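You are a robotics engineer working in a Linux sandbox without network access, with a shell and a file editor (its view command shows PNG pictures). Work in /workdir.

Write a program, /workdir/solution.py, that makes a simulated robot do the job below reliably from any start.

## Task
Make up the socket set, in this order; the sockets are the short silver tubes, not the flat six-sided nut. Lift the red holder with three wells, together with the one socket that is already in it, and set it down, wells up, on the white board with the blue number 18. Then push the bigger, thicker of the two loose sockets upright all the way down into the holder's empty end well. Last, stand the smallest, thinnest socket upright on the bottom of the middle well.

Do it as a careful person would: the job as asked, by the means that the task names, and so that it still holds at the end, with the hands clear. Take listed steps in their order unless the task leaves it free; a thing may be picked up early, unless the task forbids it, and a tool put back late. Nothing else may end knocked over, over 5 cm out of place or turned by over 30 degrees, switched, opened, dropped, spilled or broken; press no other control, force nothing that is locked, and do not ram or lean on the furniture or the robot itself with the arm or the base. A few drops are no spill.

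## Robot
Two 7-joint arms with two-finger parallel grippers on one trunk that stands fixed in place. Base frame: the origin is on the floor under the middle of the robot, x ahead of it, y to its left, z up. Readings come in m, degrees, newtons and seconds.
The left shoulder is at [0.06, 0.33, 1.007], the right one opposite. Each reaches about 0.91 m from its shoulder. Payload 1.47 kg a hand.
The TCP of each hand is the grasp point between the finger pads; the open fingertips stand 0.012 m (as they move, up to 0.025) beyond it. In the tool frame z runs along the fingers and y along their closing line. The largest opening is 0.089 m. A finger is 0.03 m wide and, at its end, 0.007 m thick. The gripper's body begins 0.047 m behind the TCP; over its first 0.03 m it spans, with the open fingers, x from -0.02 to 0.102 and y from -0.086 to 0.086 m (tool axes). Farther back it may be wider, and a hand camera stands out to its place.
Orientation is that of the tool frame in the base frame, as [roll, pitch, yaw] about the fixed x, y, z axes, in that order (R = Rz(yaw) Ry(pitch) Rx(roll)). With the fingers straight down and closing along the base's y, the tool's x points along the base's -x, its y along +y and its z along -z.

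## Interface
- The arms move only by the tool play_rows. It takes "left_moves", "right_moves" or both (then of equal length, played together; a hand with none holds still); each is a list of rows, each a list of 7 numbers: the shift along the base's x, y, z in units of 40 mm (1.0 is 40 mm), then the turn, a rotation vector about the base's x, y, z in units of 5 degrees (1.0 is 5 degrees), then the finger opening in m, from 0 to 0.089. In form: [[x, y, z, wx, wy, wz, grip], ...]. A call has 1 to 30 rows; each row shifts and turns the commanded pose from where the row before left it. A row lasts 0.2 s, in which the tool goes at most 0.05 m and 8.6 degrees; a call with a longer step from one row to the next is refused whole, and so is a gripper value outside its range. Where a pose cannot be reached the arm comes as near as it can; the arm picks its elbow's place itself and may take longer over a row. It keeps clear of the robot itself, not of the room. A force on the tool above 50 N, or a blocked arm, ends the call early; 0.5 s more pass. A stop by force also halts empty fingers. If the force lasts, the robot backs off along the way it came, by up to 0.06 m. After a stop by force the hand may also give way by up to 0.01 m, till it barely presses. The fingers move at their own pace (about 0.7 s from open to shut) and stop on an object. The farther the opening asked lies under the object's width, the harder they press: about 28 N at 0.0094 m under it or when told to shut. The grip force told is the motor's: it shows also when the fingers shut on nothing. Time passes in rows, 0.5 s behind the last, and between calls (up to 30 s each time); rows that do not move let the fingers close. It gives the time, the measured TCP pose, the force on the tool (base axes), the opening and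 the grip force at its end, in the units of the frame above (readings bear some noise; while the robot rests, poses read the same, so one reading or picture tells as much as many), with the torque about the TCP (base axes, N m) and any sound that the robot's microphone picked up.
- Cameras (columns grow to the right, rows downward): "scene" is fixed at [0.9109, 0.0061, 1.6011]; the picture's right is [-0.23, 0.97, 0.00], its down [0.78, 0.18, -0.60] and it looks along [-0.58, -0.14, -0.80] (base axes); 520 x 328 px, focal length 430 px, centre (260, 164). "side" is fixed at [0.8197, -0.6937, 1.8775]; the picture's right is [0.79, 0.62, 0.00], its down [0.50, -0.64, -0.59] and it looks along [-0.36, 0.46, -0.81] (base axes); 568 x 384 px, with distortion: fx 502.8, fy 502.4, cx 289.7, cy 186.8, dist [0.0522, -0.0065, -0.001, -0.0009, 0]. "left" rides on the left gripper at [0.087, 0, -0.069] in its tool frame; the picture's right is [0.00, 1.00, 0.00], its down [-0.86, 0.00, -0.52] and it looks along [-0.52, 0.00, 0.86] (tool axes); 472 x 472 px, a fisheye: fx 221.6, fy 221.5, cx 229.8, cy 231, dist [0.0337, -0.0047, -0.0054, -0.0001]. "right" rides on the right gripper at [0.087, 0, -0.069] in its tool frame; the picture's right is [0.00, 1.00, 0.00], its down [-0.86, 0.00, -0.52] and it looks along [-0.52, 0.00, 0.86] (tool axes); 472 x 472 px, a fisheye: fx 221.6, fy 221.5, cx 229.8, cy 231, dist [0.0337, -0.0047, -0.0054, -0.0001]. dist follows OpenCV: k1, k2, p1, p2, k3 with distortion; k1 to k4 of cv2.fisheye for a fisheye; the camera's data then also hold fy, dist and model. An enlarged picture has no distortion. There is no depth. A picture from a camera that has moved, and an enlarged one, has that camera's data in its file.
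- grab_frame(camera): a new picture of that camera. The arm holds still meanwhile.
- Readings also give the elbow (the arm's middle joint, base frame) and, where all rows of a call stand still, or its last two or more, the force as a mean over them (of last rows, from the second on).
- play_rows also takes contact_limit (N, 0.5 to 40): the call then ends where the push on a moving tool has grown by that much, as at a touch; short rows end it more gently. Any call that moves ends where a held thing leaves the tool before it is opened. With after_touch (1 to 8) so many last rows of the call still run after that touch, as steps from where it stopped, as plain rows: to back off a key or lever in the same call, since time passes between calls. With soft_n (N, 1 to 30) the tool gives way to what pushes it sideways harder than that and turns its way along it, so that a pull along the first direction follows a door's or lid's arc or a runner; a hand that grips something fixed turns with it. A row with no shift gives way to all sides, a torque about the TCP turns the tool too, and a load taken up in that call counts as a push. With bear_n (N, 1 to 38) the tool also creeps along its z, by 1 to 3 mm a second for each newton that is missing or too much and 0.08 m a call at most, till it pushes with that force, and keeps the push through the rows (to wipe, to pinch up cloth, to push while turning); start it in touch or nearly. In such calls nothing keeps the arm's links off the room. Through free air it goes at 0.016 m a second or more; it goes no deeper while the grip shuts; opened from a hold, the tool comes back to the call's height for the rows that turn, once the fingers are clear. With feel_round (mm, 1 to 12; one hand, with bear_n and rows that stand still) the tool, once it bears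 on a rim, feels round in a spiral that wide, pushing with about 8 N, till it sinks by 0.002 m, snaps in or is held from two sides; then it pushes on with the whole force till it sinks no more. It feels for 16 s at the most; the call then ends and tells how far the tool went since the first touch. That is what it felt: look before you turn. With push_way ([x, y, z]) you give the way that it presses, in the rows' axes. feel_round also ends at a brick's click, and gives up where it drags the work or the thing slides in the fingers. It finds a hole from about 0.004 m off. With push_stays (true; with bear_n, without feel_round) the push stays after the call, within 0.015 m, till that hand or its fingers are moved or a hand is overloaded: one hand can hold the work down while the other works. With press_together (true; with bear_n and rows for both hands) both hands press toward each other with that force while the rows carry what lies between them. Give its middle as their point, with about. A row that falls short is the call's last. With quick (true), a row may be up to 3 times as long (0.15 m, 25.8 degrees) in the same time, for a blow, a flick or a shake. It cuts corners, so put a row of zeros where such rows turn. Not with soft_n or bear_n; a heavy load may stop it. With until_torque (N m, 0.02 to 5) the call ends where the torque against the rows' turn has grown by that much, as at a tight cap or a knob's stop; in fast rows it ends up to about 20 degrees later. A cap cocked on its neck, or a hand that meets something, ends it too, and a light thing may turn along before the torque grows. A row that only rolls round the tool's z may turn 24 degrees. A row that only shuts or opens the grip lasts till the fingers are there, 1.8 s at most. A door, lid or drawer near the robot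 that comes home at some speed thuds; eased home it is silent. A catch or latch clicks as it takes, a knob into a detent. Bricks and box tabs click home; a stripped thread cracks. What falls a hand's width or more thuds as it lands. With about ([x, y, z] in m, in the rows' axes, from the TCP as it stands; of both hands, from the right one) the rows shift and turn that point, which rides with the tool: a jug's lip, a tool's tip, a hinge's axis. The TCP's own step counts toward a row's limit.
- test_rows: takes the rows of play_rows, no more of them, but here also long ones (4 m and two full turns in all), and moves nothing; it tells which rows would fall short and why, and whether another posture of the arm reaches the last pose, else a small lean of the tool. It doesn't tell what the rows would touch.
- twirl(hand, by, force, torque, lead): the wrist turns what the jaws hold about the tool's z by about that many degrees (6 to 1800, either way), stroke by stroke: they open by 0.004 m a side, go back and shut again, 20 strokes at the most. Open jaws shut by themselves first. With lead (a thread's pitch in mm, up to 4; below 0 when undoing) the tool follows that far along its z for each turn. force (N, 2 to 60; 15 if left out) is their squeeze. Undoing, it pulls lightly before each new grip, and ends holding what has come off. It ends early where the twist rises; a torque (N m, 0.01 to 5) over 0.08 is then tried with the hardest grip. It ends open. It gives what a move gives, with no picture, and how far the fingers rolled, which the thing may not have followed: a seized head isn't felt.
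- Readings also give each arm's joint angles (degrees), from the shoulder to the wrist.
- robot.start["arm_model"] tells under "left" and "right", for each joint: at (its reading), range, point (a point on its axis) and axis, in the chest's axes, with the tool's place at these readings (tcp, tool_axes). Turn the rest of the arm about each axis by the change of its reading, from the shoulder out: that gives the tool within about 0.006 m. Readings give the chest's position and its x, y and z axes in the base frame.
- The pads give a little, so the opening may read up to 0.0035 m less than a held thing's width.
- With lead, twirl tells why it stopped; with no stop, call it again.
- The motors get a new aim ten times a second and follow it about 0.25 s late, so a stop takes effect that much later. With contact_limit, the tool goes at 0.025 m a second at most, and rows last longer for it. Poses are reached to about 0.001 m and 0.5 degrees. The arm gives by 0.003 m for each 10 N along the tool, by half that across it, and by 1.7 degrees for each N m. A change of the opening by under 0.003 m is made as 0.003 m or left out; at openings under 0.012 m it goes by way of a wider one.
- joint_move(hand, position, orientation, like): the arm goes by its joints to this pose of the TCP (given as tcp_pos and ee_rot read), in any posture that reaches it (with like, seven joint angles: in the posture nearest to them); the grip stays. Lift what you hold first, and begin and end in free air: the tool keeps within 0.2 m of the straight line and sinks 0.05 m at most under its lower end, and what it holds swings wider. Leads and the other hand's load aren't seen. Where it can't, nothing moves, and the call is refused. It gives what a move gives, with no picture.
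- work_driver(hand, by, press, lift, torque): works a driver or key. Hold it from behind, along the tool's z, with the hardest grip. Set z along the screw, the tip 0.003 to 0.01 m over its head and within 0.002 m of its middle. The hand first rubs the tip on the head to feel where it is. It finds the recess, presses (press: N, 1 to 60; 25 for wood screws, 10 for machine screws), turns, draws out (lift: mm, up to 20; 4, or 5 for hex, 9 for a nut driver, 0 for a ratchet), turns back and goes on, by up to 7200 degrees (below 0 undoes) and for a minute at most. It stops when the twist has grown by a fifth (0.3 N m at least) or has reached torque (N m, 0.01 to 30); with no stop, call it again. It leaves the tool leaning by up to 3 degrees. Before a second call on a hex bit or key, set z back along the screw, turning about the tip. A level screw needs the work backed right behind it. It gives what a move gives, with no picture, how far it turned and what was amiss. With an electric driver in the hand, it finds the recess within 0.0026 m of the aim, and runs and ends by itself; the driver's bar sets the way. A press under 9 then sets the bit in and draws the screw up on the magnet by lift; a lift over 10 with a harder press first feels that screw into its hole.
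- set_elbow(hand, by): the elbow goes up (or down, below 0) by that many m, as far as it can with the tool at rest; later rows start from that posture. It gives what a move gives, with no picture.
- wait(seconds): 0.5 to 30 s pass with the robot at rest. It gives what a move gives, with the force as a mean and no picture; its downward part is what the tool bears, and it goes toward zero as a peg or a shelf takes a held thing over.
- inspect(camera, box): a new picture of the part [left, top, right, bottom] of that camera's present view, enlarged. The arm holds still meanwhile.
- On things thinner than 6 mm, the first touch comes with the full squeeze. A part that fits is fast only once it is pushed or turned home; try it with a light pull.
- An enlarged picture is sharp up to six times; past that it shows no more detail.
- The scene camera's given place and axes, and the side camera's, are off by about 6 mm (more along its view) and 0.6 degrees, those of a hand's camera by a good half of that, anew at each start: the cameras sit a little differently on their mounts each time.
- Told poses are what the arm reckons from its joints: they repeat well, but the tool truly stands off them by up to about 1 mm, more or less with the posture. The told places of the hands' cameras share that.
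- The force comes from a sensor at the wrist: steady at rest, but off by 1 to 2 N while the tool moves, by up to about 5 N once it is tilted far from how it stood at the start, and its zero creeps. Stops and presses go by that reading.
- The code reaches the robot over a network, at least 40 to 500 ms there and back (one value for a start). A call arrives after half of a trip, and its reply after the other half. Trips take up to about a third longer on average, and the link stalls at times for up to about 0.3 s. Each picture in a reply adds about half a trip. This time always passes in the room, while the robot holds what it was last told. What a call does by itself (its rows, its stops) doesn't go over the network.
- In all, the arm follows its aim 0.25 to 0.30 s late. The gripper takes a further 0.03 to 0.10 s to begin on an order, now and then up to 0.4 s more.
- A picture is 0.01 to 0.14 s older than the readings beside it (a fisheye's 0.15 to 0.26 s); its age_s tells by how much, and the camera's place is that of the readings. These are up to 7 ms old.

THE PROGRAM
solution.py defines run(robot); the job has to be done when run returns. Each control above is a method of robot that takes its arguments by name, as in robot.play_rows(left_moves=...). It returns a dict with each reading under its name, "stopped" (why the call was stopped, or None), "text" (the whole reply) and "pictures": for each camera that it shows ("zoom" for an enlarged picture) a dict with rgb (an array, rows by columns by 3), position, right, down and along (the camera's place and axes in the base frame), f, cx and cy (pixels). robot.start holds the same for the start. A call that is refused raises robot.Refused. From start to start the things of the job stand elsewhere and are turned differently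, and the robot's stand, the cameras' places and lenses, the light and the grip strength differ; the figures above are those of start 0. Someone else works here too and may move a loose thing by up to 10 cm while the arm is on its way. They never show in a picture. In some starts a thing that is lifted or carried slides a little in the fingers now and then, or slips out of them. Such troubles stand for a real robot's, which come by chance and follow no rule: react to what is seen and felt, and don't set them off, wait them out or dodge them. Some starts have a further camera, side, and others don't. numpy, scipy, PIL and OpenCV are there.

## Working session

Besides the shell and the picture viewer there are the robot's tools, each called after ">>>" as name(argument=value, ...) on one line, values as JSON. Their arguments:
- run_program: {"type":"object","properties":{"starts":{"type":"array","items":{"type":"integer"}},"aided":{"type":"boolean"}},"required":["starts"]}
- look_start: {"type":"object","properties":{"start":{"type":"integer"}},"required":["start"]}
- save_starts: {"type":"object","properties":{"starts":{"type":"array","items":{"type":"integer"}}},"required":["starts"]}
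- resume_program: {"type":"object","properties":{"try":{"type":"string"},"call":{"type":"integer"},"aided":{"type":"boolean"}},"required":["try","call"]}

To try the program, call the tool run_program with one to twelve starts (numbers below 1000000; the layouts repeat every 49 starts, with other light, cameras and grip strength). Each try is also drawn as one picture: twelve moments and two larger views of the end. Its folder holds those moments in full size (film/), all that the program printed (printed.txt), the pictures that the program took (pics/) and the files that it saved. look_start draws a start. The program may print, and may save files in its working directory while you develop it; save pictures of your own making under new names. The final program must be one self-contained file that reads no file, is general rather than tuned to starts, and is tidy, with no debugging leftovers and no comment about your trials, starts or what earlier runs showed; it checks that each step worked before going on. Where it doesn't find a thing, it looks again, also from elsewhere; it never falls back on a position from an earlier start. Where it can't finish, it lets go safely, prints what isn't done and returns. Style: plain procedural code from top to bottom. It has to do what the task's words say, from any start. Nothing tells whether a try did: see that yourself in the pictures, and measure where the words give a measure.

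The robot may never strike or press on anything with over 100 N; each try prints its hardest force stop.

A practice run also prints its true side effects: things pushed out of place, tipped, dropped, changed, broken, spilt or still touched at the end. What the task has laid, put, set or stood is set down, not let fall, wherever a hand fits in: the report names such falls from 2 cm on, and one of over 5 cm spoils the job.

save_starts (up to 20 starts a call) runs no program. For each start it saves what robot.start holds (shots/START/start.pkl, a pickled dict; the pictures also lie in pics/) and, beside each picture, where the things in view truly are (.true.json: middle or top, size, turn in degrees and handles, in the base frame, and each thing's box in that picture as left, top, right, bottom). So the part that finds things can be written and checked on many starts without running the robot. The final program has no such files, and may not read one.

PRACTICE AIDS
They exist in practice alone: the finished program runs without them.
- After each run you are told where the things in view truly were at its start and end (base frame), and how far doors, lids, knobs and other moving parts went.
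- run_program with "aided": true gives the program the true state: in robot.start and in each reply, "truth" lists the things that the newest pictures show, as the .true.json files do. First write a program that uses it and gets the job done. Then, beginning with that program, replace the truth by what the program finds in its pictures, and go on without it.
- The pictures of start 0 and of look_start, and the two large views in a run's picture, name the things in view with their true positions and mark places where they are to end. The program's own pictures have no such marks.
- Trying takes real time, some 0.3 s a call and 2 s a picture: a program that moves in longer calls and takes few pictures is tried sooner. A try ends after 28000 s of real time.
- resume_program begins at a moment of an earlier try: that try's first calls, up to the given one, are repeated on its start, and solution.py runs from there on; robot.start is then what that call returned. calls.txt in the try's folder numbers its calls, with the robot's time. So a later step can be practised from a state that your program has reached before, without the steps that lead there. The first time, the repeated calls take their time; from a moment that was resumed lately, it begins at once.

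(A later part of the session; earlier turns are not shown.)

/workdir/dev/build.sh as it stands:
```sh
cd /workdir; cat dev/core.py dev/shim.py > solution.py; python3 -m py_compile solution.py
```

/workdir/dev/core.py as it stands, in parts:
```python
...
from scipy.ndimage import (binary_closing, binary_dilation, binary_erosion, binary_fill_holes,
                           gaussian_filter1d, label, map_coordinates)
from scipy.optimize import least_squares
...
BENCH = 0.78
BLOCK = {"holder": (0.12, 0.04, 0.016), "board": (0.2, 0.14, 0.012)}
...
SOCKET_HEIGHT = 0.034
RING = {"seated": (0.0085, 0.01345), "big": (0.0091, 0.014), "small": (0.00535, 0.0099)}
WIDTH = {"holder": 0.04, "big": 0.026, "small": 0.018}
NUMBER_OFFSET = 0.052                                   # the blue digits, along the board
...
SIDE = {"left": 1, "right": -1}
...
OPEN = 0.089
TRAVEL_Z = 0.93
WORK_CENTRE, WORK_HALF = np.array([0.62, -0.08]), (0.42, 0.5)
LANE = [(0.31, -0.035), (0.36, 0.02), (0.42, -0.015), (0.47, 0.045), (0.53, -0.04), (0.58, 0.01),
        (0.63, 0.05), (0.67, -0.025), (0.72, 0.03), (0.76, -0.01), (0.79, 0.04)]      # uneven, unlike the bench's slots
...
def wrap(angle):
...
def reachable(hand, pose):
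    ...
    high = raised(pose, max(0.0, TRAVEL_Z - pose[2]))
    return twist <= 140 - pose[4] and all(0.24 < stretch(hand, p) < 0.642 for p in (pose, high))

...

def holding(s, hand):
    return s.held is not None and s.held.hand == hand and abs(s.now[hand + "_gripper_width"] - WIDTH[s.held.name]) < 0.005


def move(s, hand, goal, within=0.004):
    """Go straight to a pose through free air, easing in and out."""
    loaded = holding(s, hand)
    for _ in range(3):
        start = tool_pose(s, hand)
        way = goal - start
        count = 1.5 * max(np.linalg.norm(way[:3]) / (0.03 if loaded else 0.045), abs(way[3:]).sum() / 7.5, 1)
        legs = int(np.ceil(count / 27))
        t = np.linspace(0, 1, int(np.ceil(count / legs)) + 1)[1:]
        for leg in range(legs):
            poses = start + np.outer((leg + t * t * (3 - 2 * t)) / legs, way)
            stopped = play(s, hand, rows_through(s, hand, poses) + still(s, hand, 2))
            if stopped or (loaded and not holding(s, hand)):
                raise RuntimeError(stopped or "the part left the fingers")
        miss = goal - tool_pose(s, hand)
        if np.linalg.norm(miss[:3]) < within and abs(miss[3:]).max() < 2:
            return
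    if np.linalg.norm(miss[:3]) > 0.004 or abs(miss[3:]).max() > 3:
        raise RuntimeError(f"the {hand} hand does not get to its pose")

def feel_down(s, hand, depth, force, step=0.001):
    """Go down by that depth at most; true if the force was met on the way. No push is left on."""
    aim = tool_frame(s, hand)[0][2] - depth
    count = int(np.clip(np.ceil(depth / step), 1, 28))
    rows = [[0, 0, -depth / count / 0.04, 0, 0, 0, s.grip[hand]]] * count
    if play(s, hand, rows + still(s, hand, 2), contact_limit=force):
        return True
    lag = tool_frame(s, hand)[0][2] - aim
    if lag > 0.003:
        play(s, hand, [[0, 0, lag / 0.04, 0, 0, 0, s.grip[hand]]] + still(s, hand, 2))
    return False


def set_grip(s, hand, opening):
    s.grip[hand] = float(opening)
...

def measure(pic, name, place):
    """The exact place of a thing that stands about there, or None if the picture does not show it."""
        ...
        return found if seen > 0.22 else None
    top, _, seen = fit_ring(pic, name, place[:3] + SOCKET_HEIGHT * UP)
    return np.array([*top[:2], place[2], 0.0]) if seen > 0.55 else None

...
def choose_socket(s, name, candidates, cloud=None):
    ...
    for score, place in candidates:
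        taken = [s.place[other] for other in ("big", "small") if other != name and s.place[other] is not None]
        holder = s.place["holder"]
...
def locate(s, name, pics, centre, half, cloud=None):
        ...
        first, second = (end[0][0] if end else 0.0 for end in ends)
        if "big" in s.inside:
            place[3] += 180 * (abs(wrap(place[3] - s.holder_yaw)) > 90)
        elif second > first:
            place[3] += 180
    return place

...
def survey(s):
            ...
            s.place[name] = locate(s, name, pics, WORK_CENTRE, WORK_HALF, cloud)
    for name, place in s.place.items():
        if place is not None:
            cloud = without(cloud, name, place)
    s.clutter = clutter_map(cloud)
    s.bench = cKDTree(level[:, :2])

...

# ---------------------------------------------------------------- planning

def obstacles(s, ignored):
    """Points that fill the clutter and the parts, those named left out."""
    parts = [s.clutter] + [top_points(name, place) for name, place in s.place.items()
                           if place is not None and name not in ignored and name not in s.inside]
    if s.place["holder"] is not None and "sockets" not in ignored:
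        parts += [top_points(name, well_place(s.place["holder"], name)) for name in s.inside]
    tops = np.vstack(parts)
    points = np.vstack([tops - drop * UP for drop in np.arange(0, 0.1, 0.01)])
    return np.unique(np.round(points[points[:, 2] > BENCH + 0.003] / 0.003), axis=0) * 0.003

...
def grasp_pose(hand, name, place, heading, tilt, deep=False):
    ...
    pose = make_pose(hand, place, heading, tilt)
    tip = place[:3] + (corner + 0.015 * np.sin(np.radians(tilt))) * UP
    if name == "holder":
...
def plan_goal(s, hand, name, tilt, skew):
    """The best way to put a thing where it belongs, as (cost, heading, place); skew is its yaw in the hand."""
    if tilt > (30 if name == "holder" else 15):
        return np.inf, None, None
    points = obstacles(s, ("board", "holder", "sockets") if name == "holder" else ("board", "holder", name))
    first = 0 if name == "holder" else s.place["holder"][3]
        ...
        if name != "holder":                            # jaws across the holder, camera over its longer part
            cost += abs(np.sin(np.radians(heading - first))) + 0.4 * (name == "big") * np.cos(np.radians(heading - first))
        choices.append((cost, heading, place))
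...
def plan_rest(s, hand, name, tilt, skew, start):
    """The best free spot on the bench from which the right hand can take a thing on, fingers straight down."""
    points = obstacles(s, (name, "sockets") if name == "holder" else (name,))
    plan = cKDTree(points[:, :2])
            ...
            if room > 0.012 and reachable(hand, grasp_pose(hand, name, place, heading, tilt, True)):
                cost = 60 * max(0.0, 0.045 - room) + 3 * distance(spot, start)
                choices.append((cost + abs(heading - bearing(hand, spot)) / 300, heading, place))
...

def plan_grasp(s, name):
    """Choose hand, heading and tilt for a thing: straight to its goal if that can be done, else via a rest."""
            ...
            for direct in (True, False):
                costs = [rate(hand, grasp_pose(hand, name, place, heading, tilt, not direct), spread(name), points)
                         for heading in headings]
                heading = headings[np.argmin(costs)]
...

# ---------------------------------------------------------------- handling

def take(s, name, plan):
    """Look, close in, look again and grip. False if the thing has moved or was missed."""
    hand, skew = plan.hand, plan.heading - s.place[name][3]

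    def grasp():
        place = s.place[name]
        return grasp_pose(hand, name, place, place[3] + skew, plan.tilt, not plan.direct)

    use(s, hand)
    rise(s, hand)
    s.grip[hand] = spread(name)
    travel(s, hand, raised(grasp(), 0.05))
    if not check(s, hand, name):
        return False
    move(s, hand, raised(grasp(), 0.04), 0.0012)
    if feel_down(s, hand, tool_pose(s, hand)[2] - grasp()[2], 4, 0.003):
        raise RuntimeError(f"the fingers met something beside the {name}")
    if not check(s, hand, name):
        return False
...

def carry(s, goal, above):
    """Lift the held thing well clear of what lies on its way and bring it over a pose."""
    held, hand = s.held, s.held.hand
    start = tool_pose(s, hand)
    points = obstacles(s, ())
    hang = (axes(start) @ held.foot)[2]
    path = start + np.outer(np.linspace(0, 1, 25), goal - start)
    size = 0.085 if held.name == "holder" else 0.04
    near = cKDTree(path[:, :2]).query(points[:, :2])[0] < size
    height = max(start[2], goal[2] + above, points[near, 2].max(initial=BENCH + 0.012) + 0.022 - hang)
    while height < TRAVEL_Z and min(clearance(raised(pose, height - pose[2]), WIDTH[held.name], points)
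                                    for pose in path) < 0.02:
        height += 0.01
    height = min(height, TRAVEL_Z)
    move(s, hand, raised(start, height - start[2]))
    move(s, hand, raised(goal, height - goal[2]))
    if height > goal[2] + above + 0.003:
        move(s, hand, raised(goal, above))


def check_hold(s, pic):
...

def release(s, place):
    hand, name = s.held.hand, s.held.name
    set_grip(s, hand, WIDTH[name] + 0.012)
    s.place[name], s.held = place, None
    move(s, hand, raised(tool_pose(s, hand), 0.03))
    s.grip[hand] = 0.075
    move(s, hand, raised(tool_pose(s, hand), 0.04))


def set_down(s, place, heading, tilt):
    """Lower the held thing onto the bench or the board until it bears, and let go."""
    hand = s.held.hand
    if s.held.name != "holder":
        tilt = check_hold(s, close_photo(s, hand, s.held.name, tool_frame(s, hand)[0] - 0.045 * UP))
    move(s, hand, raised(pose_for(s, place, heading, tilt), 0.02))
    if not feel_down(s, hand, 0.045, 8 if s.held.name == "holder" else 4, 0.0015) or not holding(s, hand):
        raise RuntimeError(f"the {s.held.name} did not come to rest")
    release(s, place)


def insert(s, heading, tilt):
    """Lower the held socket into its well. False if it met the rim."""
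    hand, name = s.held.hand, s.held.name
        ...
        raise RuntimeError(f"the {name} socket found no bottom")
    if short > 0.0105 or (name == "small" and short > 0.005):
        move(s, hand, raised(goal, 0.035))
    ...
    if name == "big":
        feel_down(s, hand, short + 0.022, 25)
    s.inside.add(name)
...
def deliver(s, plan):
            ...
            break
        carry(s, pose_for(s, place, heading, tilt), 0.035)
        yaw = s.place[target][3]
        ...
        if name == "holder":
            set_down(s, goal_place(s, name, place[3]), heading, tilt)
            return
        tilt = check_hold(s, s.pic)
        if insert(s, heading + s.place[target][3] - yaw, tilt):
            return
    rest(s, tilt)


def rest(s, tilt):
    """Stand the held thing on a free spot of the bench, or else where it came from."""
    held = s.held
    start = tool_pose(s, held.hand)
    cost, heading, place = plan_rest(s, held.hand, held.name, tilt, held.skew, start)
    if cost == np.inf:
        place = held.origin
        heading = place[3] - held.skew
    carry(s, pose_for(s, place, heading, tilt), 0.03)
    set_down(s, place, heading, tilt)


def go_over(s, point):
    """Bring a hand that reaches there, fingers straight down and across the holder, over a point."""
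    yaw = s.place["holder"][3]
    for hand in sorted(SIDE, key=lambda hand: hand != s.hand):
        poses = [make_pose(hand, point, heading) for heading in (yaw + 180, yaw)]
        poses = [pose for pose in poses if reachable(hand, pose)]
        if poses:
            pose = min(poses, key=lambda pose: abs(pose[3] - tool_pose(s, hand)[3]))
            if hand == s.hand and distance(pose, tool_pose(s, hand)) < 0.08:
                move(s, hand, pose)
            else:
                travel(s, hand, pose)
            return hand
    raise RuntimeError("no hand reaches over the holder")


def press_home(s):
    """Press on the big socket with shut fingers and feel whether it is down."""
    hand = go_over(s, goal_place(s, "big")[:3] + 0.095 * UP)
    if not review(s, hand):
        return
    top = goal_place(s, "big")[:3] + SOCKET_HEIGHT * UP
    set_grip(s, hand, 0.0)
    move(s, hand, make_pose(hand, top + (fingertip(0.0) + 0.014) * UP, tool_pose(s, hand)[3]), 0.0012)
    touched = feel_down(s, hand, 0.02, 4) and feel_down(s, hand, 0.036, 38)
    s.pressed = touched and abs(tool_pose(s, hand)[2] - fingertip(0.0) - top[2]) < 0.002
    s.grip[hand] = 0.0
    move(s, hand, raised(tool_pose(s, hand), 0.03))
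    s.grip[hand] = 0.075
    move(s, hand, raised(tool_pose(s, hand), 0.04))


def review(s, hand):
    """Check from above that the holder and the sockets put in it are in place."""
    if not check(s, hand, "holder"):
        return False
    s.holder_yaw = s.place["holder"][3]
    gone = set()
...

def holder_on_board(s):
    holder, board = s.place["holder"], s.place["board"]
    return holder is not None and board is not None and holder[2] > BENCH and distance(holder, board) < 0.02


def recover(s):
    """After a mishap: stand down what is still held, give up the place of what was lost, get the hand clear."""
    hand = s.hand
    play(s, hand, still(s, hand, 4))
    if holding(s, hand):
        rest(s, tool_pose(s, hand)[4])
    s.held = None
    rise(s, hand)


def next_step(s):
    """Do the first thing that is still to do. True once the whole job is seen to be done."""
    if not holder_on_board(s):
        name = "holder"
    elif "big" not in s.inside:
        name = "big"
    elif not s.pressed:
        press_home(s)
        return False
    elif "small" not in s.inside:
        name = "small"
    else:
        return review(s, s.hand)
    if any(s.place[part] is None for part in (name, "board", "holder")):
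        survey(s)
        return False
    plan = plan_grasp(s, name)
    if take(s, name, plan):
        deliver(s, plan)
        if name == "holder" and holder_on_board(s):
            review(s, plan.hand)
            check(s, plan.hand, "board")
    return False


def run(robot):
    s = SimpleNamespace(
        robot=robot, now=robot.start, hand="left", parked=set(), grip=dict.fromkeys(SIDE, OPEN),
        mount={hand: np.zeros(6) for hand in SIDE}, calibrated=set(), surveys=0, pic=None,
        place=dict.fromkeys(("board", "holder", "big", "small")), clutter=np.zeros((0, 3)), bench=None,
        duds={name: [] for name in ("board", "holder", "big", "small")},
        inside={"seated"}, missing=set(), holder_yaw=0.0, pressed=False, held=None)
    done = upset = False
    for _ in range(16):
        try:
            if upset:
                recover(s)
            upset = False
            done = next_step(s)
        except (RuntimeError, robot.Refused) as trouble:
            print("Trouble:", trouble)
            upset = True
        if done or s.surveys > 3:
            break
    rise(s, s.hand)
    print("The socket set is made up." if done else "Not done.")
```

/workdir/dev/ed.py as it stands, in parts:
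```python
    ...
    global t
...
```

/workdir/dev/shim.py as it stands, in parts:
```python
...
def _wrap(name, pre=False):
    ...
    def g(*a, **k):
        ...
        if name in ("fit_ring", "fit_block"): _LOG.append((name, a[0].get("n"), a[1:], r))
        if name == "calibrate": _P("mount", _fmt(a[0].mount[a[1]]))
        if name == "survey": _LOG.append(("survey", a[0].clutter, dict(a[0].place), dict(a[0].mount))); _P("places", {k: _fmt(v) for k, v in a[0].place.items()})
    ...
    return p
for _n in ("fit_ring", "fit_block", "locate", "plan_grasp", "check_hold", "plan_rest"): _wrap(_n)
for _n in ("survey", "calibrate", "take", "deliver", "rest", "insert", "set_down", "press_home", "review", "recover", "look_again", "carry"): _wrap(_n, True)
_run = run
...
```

```bash
cd /workdir/dev && cp core.py core_v1.py && python - <<'EOF'
from ed import *
rep('''WIDTH = {"holder": 0.04, "big": 0.026, "small": 0.018}''','''WIDTH = {"holder": 0.04, "seated": 0.026, "big": 0.027, "small": 0.019}''')
rep('''TRAVEL_Z = 0.93
''','''TRAVEL_Z = 0.93
TILT_RANGE = (-30, 60)                                  # beyond these the camera or the wrist meets the bench
''')
rep("return twist <= 140 - pose[4] and","return twist <= 140 - abs(pose[4]) / 2 and")
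fn('holding','''
def holding(s, hand):
    return s.held is not None and s.held.hand == hand and abs(s.now[hand + "_gripper_width"] - s.held.width) < 0.005


def glide(s, hand, path):
    """Follow a line of poses through free air from where the hand is, easing in and out."""
    loaded = holding(s, hand)
    path = np.vstack([tool_pose(s, hand), path])
    legs = np.diff(path, axis=0)
    lengths = np.maximum(np.linalg.norm(legs[:, :3], axis=1) / (0.025 if loaded else 0.045), abs(legs[:, 3:]).sum(1) / 7.5)
    marks = np.append(0, np.cumsum(lengths))
    count = 1.5 * max(marks[-1], 1)
    calls = int(np.ceil(count / 27))
    t = np.linspace(0, 1, int(np.ceil(count / calls)) + 1)[1:]
    for call in range(calls):
        at = (call + t * t * (3 - 2 * t)) / calls * marks[-1]
        poses = np.column_stack([np.interp(at, marks, column) for column in path.T])
        stopped = play(s, hand, rows_through(s, hand, poses) + still(s, hand, 2))
        if stopped or (loaded and not holding(s, hand)):
            raise RuntimeError(stopped or "the part left the fingers")
''')
fn('move','''
def move(s, hand, goal, within=0.004):
    """Go straight to a pose."""
    for _ in range(3):
        glide(s, hand, [goal])
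        miss = goal - tool_pose(s, hand)
        if np.linalg.norm(miss[:3]) < within and abs(miss[3:]).max() < 2:
            return
    if np.linalg.norm(miss[:3]) > 0.004 or abs(miss[3:]).max() > 3:
        raise RuntimeError(f"the {hand} hand does not get to its pose")
''')
fn('feel_down','''
def feel_down(s, hand, depth, force, step=0.001):
    """Go down by that depth at most; true if the force was met on the way. No push is left on."""
    point = tool_frame(s, hand)[0]
    way = -UP - 0.2 * along(bearing(hand, point)) * (force > 10)     # a hard push bends the arm outward
    count = int(np.clip(np.ceil(depth / step), 1, 28))
    rows = [[*(way * depth / count / 0.04).tolist(), 0, 0, 0, s.grip[hand]]] * count
    if play(s, hand, rows + still(s, hand, 2), contact_limit=force):
        return True
    lag = tool_frame(s, hand)[0][2] - (point[2] - depth)
    if lag > 0.003:
        play(s, hand, [[*(-way * lag / 0.04).tolist(), 0, 0, 0, s.grip[hand]]] + still(s, hand, 2))
    return False
''')
rep('''def measure(pic, name, place):''','''def edge_field(pic, blur):
    """The picture's edges, all of about strength 1, as vectors at twice the angle of their normals."""
    image = cv2.GaussianBlur(np.log(pic["rgb"] + np.float32(15)), (0, 0), blur / 2)
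    gy, gx = (slope * blur for slope in np.gradient(image, axis=(0, 1)))
    peak = cv2.dilate((gx * gx + gy * gy).mean(2), np.ones((2 * int(blur) + 1,) * 2))
    field = np.dstack([(gx * gx - gy * gy).mean(2), 2 * (gx * gy).mean(2)]) / (peak + 0.0006)[..., None]
    return cv2.GaussianBlur(field, (0, 0), blur / 2)


def unit(vectors):
    return vectors / (np.linalg.norm(vectors, axis=-1, keepdims=True) + 1e-9)


def outline_score(pic, field, name, centres, directions):
    """For many guesses of a socket's middle and axis: how much of its outline lies on the picture's edges."""
    radius = RING[name][1]
    centre, axis = centres[:, None], directions[:, None]
    sight = unit(centre - pic["position"])
    side = unit(np.cross(axis, sight))
    front = np.cross(axis, side)
    angles = np.radians(np.arange(15, 360, 30))[:, None]
    spokes, round_about = side * np.cos(angles) + front * np.sin(angles), front * np.cos(angles) - side * np.sin(angles)
    lengthwise = axis * np.linspace(-0.4, 0.4, 6)[:, None] * SOCKET_HEIGHT
    points, tangents, shown = [], [], []
    for sign in (-1, 1):
        points += [centre + sign * radius * side + lengthwise, centre + sign * SOCKET_HEIGHT / 2 * axis + radius * spokes]
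        tangents += [axis + 0 * lengthwise, round_about]
        shown += [np.ones(lengthwise.shape[:2]), ((spokes * sight).sum(2) < 0) | (sign * (axis * sight).sum(2) < 0)]
    points, tangents, shown = (np.concatenate(parts, 1) for parts in (points, tangents, shown))
    pixels = project(pic, points)
    steps = (project(pic, points + 0.001 * tangents) - pixels) @ [1, 1j]
    found = cv2.remap(field, pixels.astype(np.float32), None, cv2.INTER_LINEAR) @ [1, 1j]
    weight = abs(steps) * shown
    return -(weight * (found * np.exp(-2j * np.angle(steps))).real).sum(1) / weight.sum(1)


def fit_tube(pics, name, near):
    """Fit a socket in any attitude to several close pictures: score, middle and axis toward the open end."""
    rng = np.random.default_rng(0)
    centres = near + rng.uniform(-1, 1, (9000, 3)) * [0.014, 0.014, 0.008]
    directions = unit(rng.normal(size=centres.shape) * np.tile([[1, 1, 1], [1, 1, 0]], (4500, 1)))
    for blur, keep in ((0.003, 150), (0.0024, 100), (0.0018, 60), (0.0013, 30), (0.001, 15), (0.0007, 5), (0.0007, 1)):
        scores = np.mean([outline_score(pic, edge_field(pic, blur * pic["f"] / np.linalg.norm(near - pic["position"])),
                                        name, centres, directions) for pic in pics], 0)
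        best = np.argsort(-scores)[:keep]
        centre, axis = centres[best[0]], directions[best[0]]
        jitter = rng.normal(size=(2, 3000, 3)) * blur * (np.arange(3000) >= keep)[:, None]
        centres = np.resize(centres[best], (3000, 3)) + 0.7 * jitter[0]
        directions = unit(np.resize(directions[best], (3000, 3)) + 50 * jitter[1])
    return scores.max(), centre, max((axis, -axis), key=lambda way: hollowness(pics, name, centre, way))


def hollowness(pics, name, centre, way):
    """How much darker the middle of one end of a socket is than its rim."""
    end = centre + way * SOCKET_HEIGHT / 2
    first = unit(np.cross(way, [0.1, 0.2, 1.0]))
    spokes = Rotation.from_rotvec(np.outer(np.arange(0, 360, 15), way), degrees=True).apply(first)
    total, weights = 0.02, 0.2
    for pic in pics:
        facing = max(0.0, way @ unit(pic["position"] - end) - 0.15)
        bore, rim = (sample(pic, brightness(pic["rgb"]), end + radius * spokes)
                     for radius in (0.7 * RING[name][0], np.mean(RING[name])))
        total, weights = total + facing * np.median(abs(rim - bore)), weights + facing
    return total / weights


def measure(pic, name, place):''')
rep('''    top, _, seen = fit_ring(pic, name, place[:3] + SOCKET_HEIGHT * UP)
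    return np.array([*top[:2], place[2], 0.0]) if seen > 0.55 else None''','''    top, axis, seen = fit_ring(pic, name, place[:3] + SOCKET_HEIGHT * UP)
    return np.array([*top[:2], place[2], 0.0]) if seen > 0.55 and axis[2] > 0.98 else None''')
rep('''        taken = [s.place[other] for other in ("big", "small") if other != name and s.place[other] is not None]''',
    '''        taken = [s.place[other] for other in WELL if other != name and s.place[other] is not None]''')
rep('''        if "big" in s.inside:
            place[3] += 180 * (abs(wrap(place[3] - s.holder_yaw)) > 90)
        elif second > first:
            place[3] += 180
''','''        if "big" not in s.inside and max(first, second) > 0.45:
            place[3] += 180 * (second > first)
        else:
            place[3] += 180 * (abs(wrap(place[3] - s.holder_yaw)) > 90)
''')
fn('without','''
def without(cloud, name, place, tight=False):
    """The points that do not belong to this thing or, unless tight, to its blurred outline."""
    if name in BLOCK:
        own = on_block(name, place, cloud, 0.008 if tight else 0.016)
        own &= cloud[:, 2] < place[2] + BLOCK[name][2] + (0.005 if tight else 0.008)
    else:
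        own = np.hypot(*(cloud[:, :2] - place[:2]).T) < RING[name][1] + (0.007 if tight else 0.01)
    return cloud[~own]


def known_parts(s):
    """The name and place of each thing whose place is known, the sockets in the holder too."""
    parts = [(name, place) for name, place in s.place.items() if place is not None]
    if s.place["holder"] is not None:
        parts += [(name, well_place(s.place["holder"], name)) for name in s.inside]
    return parts


def find_bumps(s, cloud):
    """The middles of socket-sized things that were not there at first and are no known part, as (size, point)."""
    for name, place in known_parts(s):
        cloud = without(cloud, name, place, True)
    if s.fixtures is not None:
        cloud = cloud[s.fixtures.query(cloud[:, :2])[0] > 0.005]
    tops = clutter_map(cloud)
    plan = cKDTree(tops[:, :2])
    low = tops[(tops[:, 2] > BENCH + 0.013) & (tops[:, 2] < BENCH + 0.068)]
    bumps = []
    while len(low) > 8 and len(bumps) < 12:
        inner = cKDTree(low[:, :2]).query_ball_point(low[:, :2], 0.016, return_length=True)
        around = np.subtract(*(plan.query_ball_point(low[:, :2], r, return_length=True) for r in (0.04, 0.028)))
        gap = np.hypot(*(low - low[np.argmax(inner - around / 2)])[:, :2].T)
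        bumps.append((max(inner - around / 2), np.array([*low[gap < 0.022, :2].mean(0), np.median(low[gap < 0.022, 2])])))
        low = low[gap > 0.03]
    return [bump for bump in bumps if bump[0] > 8]
''')
rep('''    for name, place in s.place.items():
        if place is not None:
            cloud = without(cloud, name, place)
    s.clutter = clutter_map(cloud)
''','''    s.bumps = find_bumps(s, cloud)
    for name, place in known_parts(s):
        cloud = without(cloud, name, place)
    s.clutter = clutter_map(cloud)
    if s.fixtures is None and len(known_parts(s)) == len(s.place):
        s.fixtures = cKDTree(s.clutter[:, :2])
''')
rep('''# ---------------------------------------------------------------- planning
''','''def check_wells(s):
    """From the last picture: which sockets stand in their wells. False if that is not as it was thought."""
    holder = s.place["holder"]

    def stands(name, well):
        found = measure(s.pic, name, well_place(holder, well))
        return found is not None and distance(found, well_place(holder, well)) < 0.0195 - RING[name][1]

    gone = {name for name in s.inside if not stands(name, name)}
    if gone == s.inside == {"seated"} and stands("seated", "big"):
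        holder[3] += 180
    else:
        s.inside -= gone
        s.lost_at = holder
    s.holder_yaw = holder[3]
    s.pressed &= "big" in s.inside
    return not gone


def look_around(s, point):
    """Enlarged pictures of a point from four sides."""
    hand = min(SIDE, key=lambda hand: abs(distance(point, SHOULDER[hand]) - 0.5))
    outward = bearing(hand, point)
    use(s, hand)
    s.grip[hand] = OPEN
    pics = []
    for way, least in ((180, 25), (90, 0), (0, 0), (-90, 0)):
        eye = point + 0.11 * along(outward + way)
        for tilt in range(least, 46, 5):
            pose = make_pose(hand, [eye[0], min(eye[1], 0.22), 0.95], outward, tilt)
            pose[:2] -= (axes(pose) @ CAMERA_PLACE)[:2]
            if reachable(hand, pose) and pose[0] > 0.28:
                travel(s, hand, pose)
                pics.append(photo(s, hand, point, 0.045))
                break
    return pics


# ---------------------------------------------------------------- planning
''')
fn('obstacles','''
def obstacles(s, ignored):
    """Points that fill the clutter and the parts, those named left out."""
    if "holder" in ignored and s.place["holder"] is not None and "wells" not in ignored:
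        ignored = (*ignored, *s.inside)
    tops = np.vstack([s.clutter] + [top_points(name, place) for name, place in known_parts(s) if name not in ignored])
    points = np.vstack([tops - drop * UP for drop in np.arange(0, 0.1, 0.01)])
    return np.unique(np.round(points[points[:, 2] > BENCH + 0.003] / 0.003), axis=0) * 0.003
''')
rep('''    if "holder" in ignored and s.place["holder"] is not None and "wells" not in ignored:
        ignored = (*ignored, *s.inside)
''','')
rep('''("board", "holder", "sockets") if name == "holder" else ("board", "holder", name))''','''("board", "holder", *with_load(s, name)))''')
rep('''obstacles(s, (name, "sockets") if name == "holder" else (name,))''','''obstacles(s, with_load(s, name))''',2)
rep('''def obstacles(s, ignored):''','''def with_load(s, name):
    return (name, *s.inside) if name == "holder" else (name,)


def obstacles(s, ignored):''')
rep("0.015 * np.sin(np.radians(tilt))) * UP","0.015 * abs(np.sin(np.radians(tilt)))) * UP")
rep('''    if tilt > (30 if name == "holder" else 15):''','''    if abs(tilt) > (30 if name == "holder" else 17):''')
rep('''+ 0.4 * (name == "big") * np.cos(np.radians(heading - first))''','''+ 10 * WELL[name] * np.cos(np.radians(heading - first))''')
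rep('''cost = 60 * max(0.0, 0.045 - room) + 3 * distance(spot, start)''','''cost = 60 * max(0.0, 0.045 - room) + 3 * distance(spot, start) + 4 * abs(distance(spot, SHOULDER["right"]) - 0.5)''')
rep('''                costs = [rate(hand, grasp_pose(hand, name, place, heading, tilt, not direct), spread(name), points)
                         for heading in headings]''','''                costs = [rate(hand, grasp_pose(hand, name, place, heading, tilt, not direct), spread(name), points)
                         + failures(s, name, hand, heading, tilt) for heading in headings]''')
rep('''def plan_grasp(s, name):''','''def failures(s, name, hand, heading, tilt):
    """The cost of trying again what did not work before."""
    return 3 * sum(tried[:2] == (name, hand) and abs(wrap(tried[2] - heading)) < 25 and abs(tried[3] - tilt) < 12
                   for tried in s.failed)


def plan_grasp(s, name):''')
rep('''# ---------------------------------------------------------------- handling
''','''def toppled_grip(hand, name, centre, axis, floor, heading, tilt, swing):
    """The deepest pose whose fingers stay above the floor now, and off the bench once it has swung."""
    pose = make_pose(hand, centre, heading, tilt)
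    later = axes(pose + [0, 0, 0, 0, swing])
    rise_of_axis = abs((later @ axes(pose).T @ axis)[2])
    underside = SOCKET_HEIGHT / 2 * rise_of_axis + RING[name][1] * np.sqrt(max(0.0, 1 - rise_of_axis ** 2))
    tips = level_grid([0, 0], (0.0161, 0.0161), 0.002, 0.0).reshape(-1, 3)[:, [0, 2, 1]]     # from the middle, tool axes
    room = np.minimum(centre[2] + tips @ axes(pose)[2] - 0.015 * abs(axes(pose)[2, 0]) - floor,
                      underside + tips @ later[2] - 0.015 * abs(later[2, 0]))
    miss = np.linalg.norm(tips - [0, 0, 0.012], axis=1) + 10 * np.maximum(0.003 - room, 0)
    tip = centre + axes(pose) @ tips[miss.argmin()]
    return make_pose(hand, tip - fingertip(WIDTH[name]) * axes(pose)[:, 2], heading, tilt), miss.min()


def plan_righting(s, name, centre, axis):
    """Choose a grip on a toppled socket, and the swing of the tool that stands it up or at least lays it better."""
    points = obstacles(s, (name,))
    floor = centre[2] - SOCKET_HEIGHT / 2 * abs(axis[2]) - RING[name][1] * np.hypot(*axis[:2])
    floor = max(floor, BENCH)
    holder = s.place["holder"]
    if holder is not None and on_block("holder", holder, centre, 0.004):
        floor = max(floor, holder[2] + BLOCK["holder"][2])
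    toward = np.degrees(np.arctan2(axis[1], axis[0]))
    plans = []
    for hand in SIDE:
        for heading in toward + np.arange(0, 360, 90 if axis[2] > -0.95 else 30):
            lean = np.degrees(np.arctan2(axis @ along(heading), axis[2]))
            by_ends = abs(axis @ along(heading + 90)) > 0.5
            swings = {lean - 90 * np.sign(lean): 6}                         # to lie
            if abs(lean) < 105:
                swings[np.clip(lean, -90, 90)] = 0                          # to stand
            if by_ends:
                swings = {0.0: 8} if abs(axis[2]) < 0.25 else {}
            width = SOCKET_HEIGHT if by_ends else WIDTH[name]
            for swing, penalty in swings.items():
                for tilt in range(TILT_RANGE[0], TILT_RANGE[1] + 1, 5):
                    final = tilt + swing
                    if not TILT_RANGE[0] - 4 <= final <= TILT_RANGE[1] + 4:
                        continue
                    pose, miss = toppled_grip(hand, name, centre, axis, floor, heading, tilt, swing)
                    direct = penalty == 0 and -1 <= final <= 15
                    cost = (rate(hand, pose, width + 0.016, points) + failures(s, name, hand, heading, tilt)
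                            + penalty + 100 * miss + (abs(tilt) + abs(final)) / 60 + 2 * (not direct))
                    plans.append((cost, SimpleNamespace(hand=hand, heading=heading, tilt=final, direct=direct,
                                                        pose=pose, width=width, stands=penalty == 0)))
    for cost, plan in sorted(plans, key=lambda entry: entry[0]):
        if cost < np.inf and plan_rest(s, plan.hand, name, plan.tilt, 0.0, centre)[0] < np.inf:
            return plan
    raise RuntimeError(f"no hand can stand up the {name} socket")


# ---------------------------------------------------------------- handling

def hover(s, name, hand, pose, opening):
    """Bring the open fingers over a grip."""
    use(s, hand)
    rise(s, hand)
    s.failed.append((name, hand, *pose[3:]))
    s.grip[hand] = opening
    travel(s, hand, raised(pose, 0.05))


def descend(s, name, hand, pose):
    """Feel the open fingers down to a grip; by how much they stay short of it."""
    move(s, hand, raised(pose, 0.04), 0.0012)
    touched = feel_down(s, hand, tool_pose(s, hand)[2] - pose[2], 4, 0.003)
    short = tool_pose(s, hand)[2] - pose[2]
    if short > (0.013 if name == "holder" else 0.007):
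        raise RuntimeError(f"the fingers met something beside the {name}")
    return short + 0.001 if touched else 0.0


def grip(s, name, hand, pose, width, foot, skew):
    """Shut the fingers on a thing whose foot is at that point."""
    opening = s.grip[hand]
    move(s, hand, pose, 0.0012)
    set_grip(s, hand, 0.0)
    if abs(s.now[hand + "_gripper_width"] - width) > 0.004:
        set_grip(s, hand, opening)
        raise RuntimeError(f"the fingers missed the {name}")
    point, turn = tool_frame(s, hand)
    s.held = SimpleNamespace(name=name, hand=hand, width=width, skew=skew, foot=(foot - point) @ turn,
                             origin=s.place[name], stands=True)
    s.place[name] = None
    s.placed &= name != "holder"
    s.failed.pop()

''')
fn('take','''
def take(s, name, plan):
    """Look, close in, look again and grip. False if the thing is not as it was."""
    hand, skew = plan.hand, s.place[name][3] - plan.heading

    def grasp():
        place = s.place[name]
        return grasp_pose(hand, name, place, place[3] - skew, plan.tilt, not plan.direct)

    hover(s, name, hand, grasp(), spread(name))
    if check(s, hand, name) and (name != "holder" or check_wells(s)):
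        short = descend(s, name, hand, grasp())
        if check(s, hand, name):
            grip(s, name, hand, raised(grasp(), short), WIDTH[name], s.place[name][:3], skew)
            return True
    s.failed.pop()
    return False
''')
fn('carry','''
def carry(s, goal, above):
    """Bring the held thing over a pose, low, but clear of what lies on its way."""
    held, hand = s.held, s.held.hand
    start = tool_pose(s, hand)
    points = obstacles(s, ())
    path = start + np.outer(np.linspace(0, 1, 31), goal - start)
    for pose in path:
        foot = axes(pose) @ held.foot
        near = np.hypot(*(points[:, :2] - pose[:2] - foot[:2]).T) < (0.085 if held.name == "holder" else 0.04)
        pose[2] = points[near, 2].max(initial=BENCH + 0.01) + 0.016 - foot[2]
        while pose[2] < TRAVEL_Z and clearance(pose, held.width, points) < 0.015:
            pose[2] += 0.005
    path[0, 2] = max(path[0, 2], start[2])
    path[-1, 2] = max(path[-1, 2], goal[2] + above)
    window = int(np.clip(0.5 / (distance(start, goal) + 1e-6), 2, 15))
    path[:, 2] = maximum_filter1d(path[:, 2].clip(max=TRAVEL_Z), 2 * window + 1)
    glide(s, hand, path)
    move(s, hand, raised(goal, above))
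''')
rep("gaussian_filter1d, label, map_coordinates)","gaussian_filter1d, label, map_coordinates, maximum_filter1d)")
fn('release','''
def release(s, place):
    hand = s.held.hand
    set_grip(s, hand, s.held.width + 0.012)
    s.place[s.held.name], s.held = place, None
    withdraw(s, hand)


def withdraw(s, hand):
    move(s, hand, raised(tool_pose(s, hand), 0.03))
    s.grip[hand] = 0.075
    move(s, hand, raised(tool_pose(s, hand), 0.04))
''')
fn('set_down','''
def set_down(s, place, heading, tilt):
    """Lower the held thing onto the bench or the board until it bears, and let go."""
    held, hand = s.held, s.held.hand
    if held.name != "holder" and held.stands and tilt >= 0:
        point, turn = tool_frame(s, hand)
        tilt = check_hold(s, close_photo(s, hand, held.name, point + turn @ held.foot))
    move(s, hand, raised(pose_for(s, place, heading, tilt), 0.02))
    if not feel_down(s, hand, 0.042, 8 if held.name == "holder" else 4, 0.0015) or not holding(s, hand):
        raise RuntimeError(f"the {held.name} did not come to rest")
    s.lost_at = place
    release(s, place if held.stands else None)
''')
rep('''    if short > 0.0105 or (name == "small" and short > 0.005):''','''    if short > (0.0105 if name == "big" else 0.005):''')
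rep("feel_down(s, hand, short + 0.022, 25)","feel_down(s, hand, short + 0.025, 22)")
rep("carry(s, pose_for(s, place, heading, tilt), 0.035)","carry(s, pose_for(s, place, heading, tilt), 0.022 if name == \"holder\" else 0.032)")
rep('''            set_down(s, goal_place(s, name, place[3]), heading, tilt)
            return
''','''            set_down(s, goal_place(s, name, place[3]), heading, tilt)
            s.placed = True
            review(s, hand)
            check(s, hand, "board")
            return
''')
fn('rest','''
def rest(s, tilt):
    """Put the held thing on a free spot of the bench, or else where it came from."""
    held = s.held
    cost, heading, place = plan_rest(s, held.hand, held.name, tilt, held.skew, tool_pose(s, held.hand))
    if cost == np.inf:
        if held.origin is None:
            raise RuntimeError(f"there is no room for the {held.name}")
        place, heading = held.origin, held.origin[3] - held.skew
    if not held.stands:
        place = place + [0, 0, RING[held.name][1], 0]
    carry(s, pose_for(s, place, heading, tilt), 0.025)
    set_down(s, place, heading, tilt)


def stand_up(s, name, centre, axis):
    """Take a toppled socket and stand it in its well or on the bench."""
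    plan = plan_righting(s, name, centre, axis)
    hover(s, name, plan.hand, plan.pose, plan.width + 0.016)
    short = descend(s, name, plan.hand, plan.pose)
    foot = centre - plan.stands * axis * SOCKET_HEIGHT / 2
    grip(s, name, plan.hand, raised(plan.pose, short), plan.width, foot, 0.0)
    s.held.stands, s.held.tilt = plan.stands, plan.tilt
    move(s, plan.hand, raised(tool_pose(s, plan.hand), 0.022))
    deliver(s, plan)


def retrieve(s, name):
    """Look closely at each unknown bump for a socket that was not seen upright, and set it right."""
    bumps = sorted(s.bumps, key=lambda bump: 60 * distance(bump[1], s.lost_at) - min(bump[0], 25))
    spots = [top - 0.006 * UP for _, top in bumps[:4]]
    if s.place["holder"] is not None:
        wells = [well_place(s.place["holder"], well) + 0.015 * UP for well in WELL if well not in s.inside]
        spots += sorted(wells, key=lambda well: distance(well, goal_place(s, name)))
    for spot in spots:
        pics = look_around(s, spot)
        score, centre, axis = fit_tube(pics, name, spot) if len(pics) > 1 else (0.0, None, None)
        if score < 0.36:
            continue
        s.clutter = s.clutter[np.hypot(*(s.clutter[:, :2] - centre[:2]).T) > RING[name][1] + 0.016]
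        foot = np.array([*(centre - axis * SOCKET_HEIGHT / 2), 0.0])
        if axis[2] < 0.985:
            stand_up(s, name, centre, axis)
        elif name != "small" and s.place["holder"] is not None and distance(foot, goal_place(s, name)) < 0.008:
            s.inside.add(name)
        else:
            s.place[name] = foot
        return
''')
rep('''    s.pressed = touched and abs(tool_pose(s, hand)[2] - fingertip(0.0) - top[2]) < 0.002
    s.grip[hand] = 0.0
    move(s, hand, raised(tool_pose(s, hand), 0.03))
    s.grip[hand] = 0.075
    move(s, hand, raised(tool_pose(s, hand), 0.04))
''','''    s.pressed = touched and -0.003 < tool_pose(s, hand)[2] - fingertip(0.0) - top[2] < 0.0025
    withdraw(s, hand)
''')
fn('review','''
def review(s, hand):
    """Check from above that the holder and the sockets put in it are in place."""
    return check(s, hand, "holder") and check_wells(s)
''')
fn('holder_on_board','''
def holder_on_board(s):
    holder, board = s.place["holder"], s.place["board"]
    return s.placed and holder is not None and board is not None and holder[2] > BENCH and distance(holder, board) < 0.02
''')
fn('recover','''
def recover(s):
    """After a mishap: put down what is still held, note where a thing was lost, and get the hand clear."""
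    hand = s.hand
    play(s, hand, still(s, hand, 4))
    pose = tool_pose(s, hand)
    if holding(s, hand):
        rest(s, s.held.tilt)
    elif s.held is not None:
        s.lost_at = pose
        if s.held.name == "holder":
            s.holder_yaw = pose[3] + s.held.skew
        s.held = None
    rise(s, hand)
''')
rep("origin=s.place[name], stands=True)","origin=s.place[name], stands=True, tilt=pose[4])")
fn('next_step','''
def next_step(s):
    """Do the first thing that is still to do. True once the whole job is seen to be done."""
    if s.place["holder"] is None or s.place["board"] is None:
        survey(s)
        return False
    if "seated" not in s.inside and (holder_on_board(s) or distance(s.place["holder"], SHOULDER["left"]) < 0.68):
        name = "seated"
    elif not holder_on_board(s):
        name = "holder"
    elif "big" not in s.inside:
        name = "big"
    elif not s.pressed:
        press_home(s)
        return False
    elif "small" not in s.inside:
        name = "small"
    else:
        hand = go_over(s, goal_place(s, "small")[:3] + 0.11 * UP)
        return review(s, hand) and check(s, hand, "board") and holder_on_board(s)
    if s.place[name] is None:
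        survey(s)
        if s.place[name] is None:
            retrieve(s, name)
        return False
    plan = plan_grasp(s, name)
    if take(s, name, plan):
        deliver(s, plan)
    return False
''')
fn('run','''
def run(robot):
    names = ("board", "holder", "big", "small", "seated")
    s = SimpleNamespace(
        robot=robot, now=robot.start, hand="left", parked=set(), grip=dict.fromkeys(SIDE, OPEN), held=None,
        mount={hand: np.zeros(6) for hand in SIDE}, calibrated=set(), surveys=0, pic=None,
        place=dict.fromkeys(names), duds={name: [] for name in names}, lost_at=WORK_CENTRE, holder_yaw=0.0,
        clutter=None, fixtures=None, bench=None, bumps=[], failed=[],
        inside={"seated"}, placed=False, pressed=False)
    done = upset = False
    for _ in range(40):
        try:
            if upset:
                recover(s)
            upset = False
            done = next_step(s)
        except (RuntimeError, robot.Refused) as trouble:
            print("Trouble:", str(trouble)[:70])
            upset = True
        if done or s.surveys > 7:
            break
    rise(s, s.hand)
    print("The socket set is made up." if done else "Not done.")
''')
save()
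EOF
python - <<'EOF'
t=open('/workdir/dev/shim.py').read()
t=t.replace('''("fit_ring", "fit_block", "locate", "plan_grasp", "check_hold", "plan_rest")''','''("fit_ring", "fit_block", "locate", "plan_grasp", "check_hold", "plan_rest", "fit_tube", "hollowness", "find_bumps", "plan_righting", "check_wells")''')
t=t.replace('''"look_again", "carry")''','''"look_again", "carry", "retrieve", "stand_up", "look_around")''')
t=t.replace('''        if name == "calibrate"''','''        if name == "fit_tube": _LOG.append((name, [p["n"] for p in a[0]], a[1:], r))
        if name == "calibrate"''')
t=t.replace('''def run(robot):
    try: _run(_Robot(robot))''','''def run(robot):
    if len(robot.start.get("pictures", {})) < 3:
        robot.start["pictures"] = {c: robot.grab_frame(camera=c)["pictures"][c] for c in ("left", "right", "scene")}
    try: _run(_Robot(robot))''')
open('/workdir/dev/shim.py','w').write(t)
EOF
cd .. && sh dev/build.sh; grep -n "left the tool" runs/010_start6/calls.txt runs/010_start8/calls.txt | cut -c1-150; sed -n '168,175p' runs/010_start6/calls.txt | cut -c1-150
```

```text
168 341.9 s play_rows
169 343.5 s play_rows
170 344.9 s play_rows
171 346.4 s play_rows
172 349.6 s play_rows
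173 353.1 s play_rows
174 356.5 s play_rows
175 357.8 s play_rows
```

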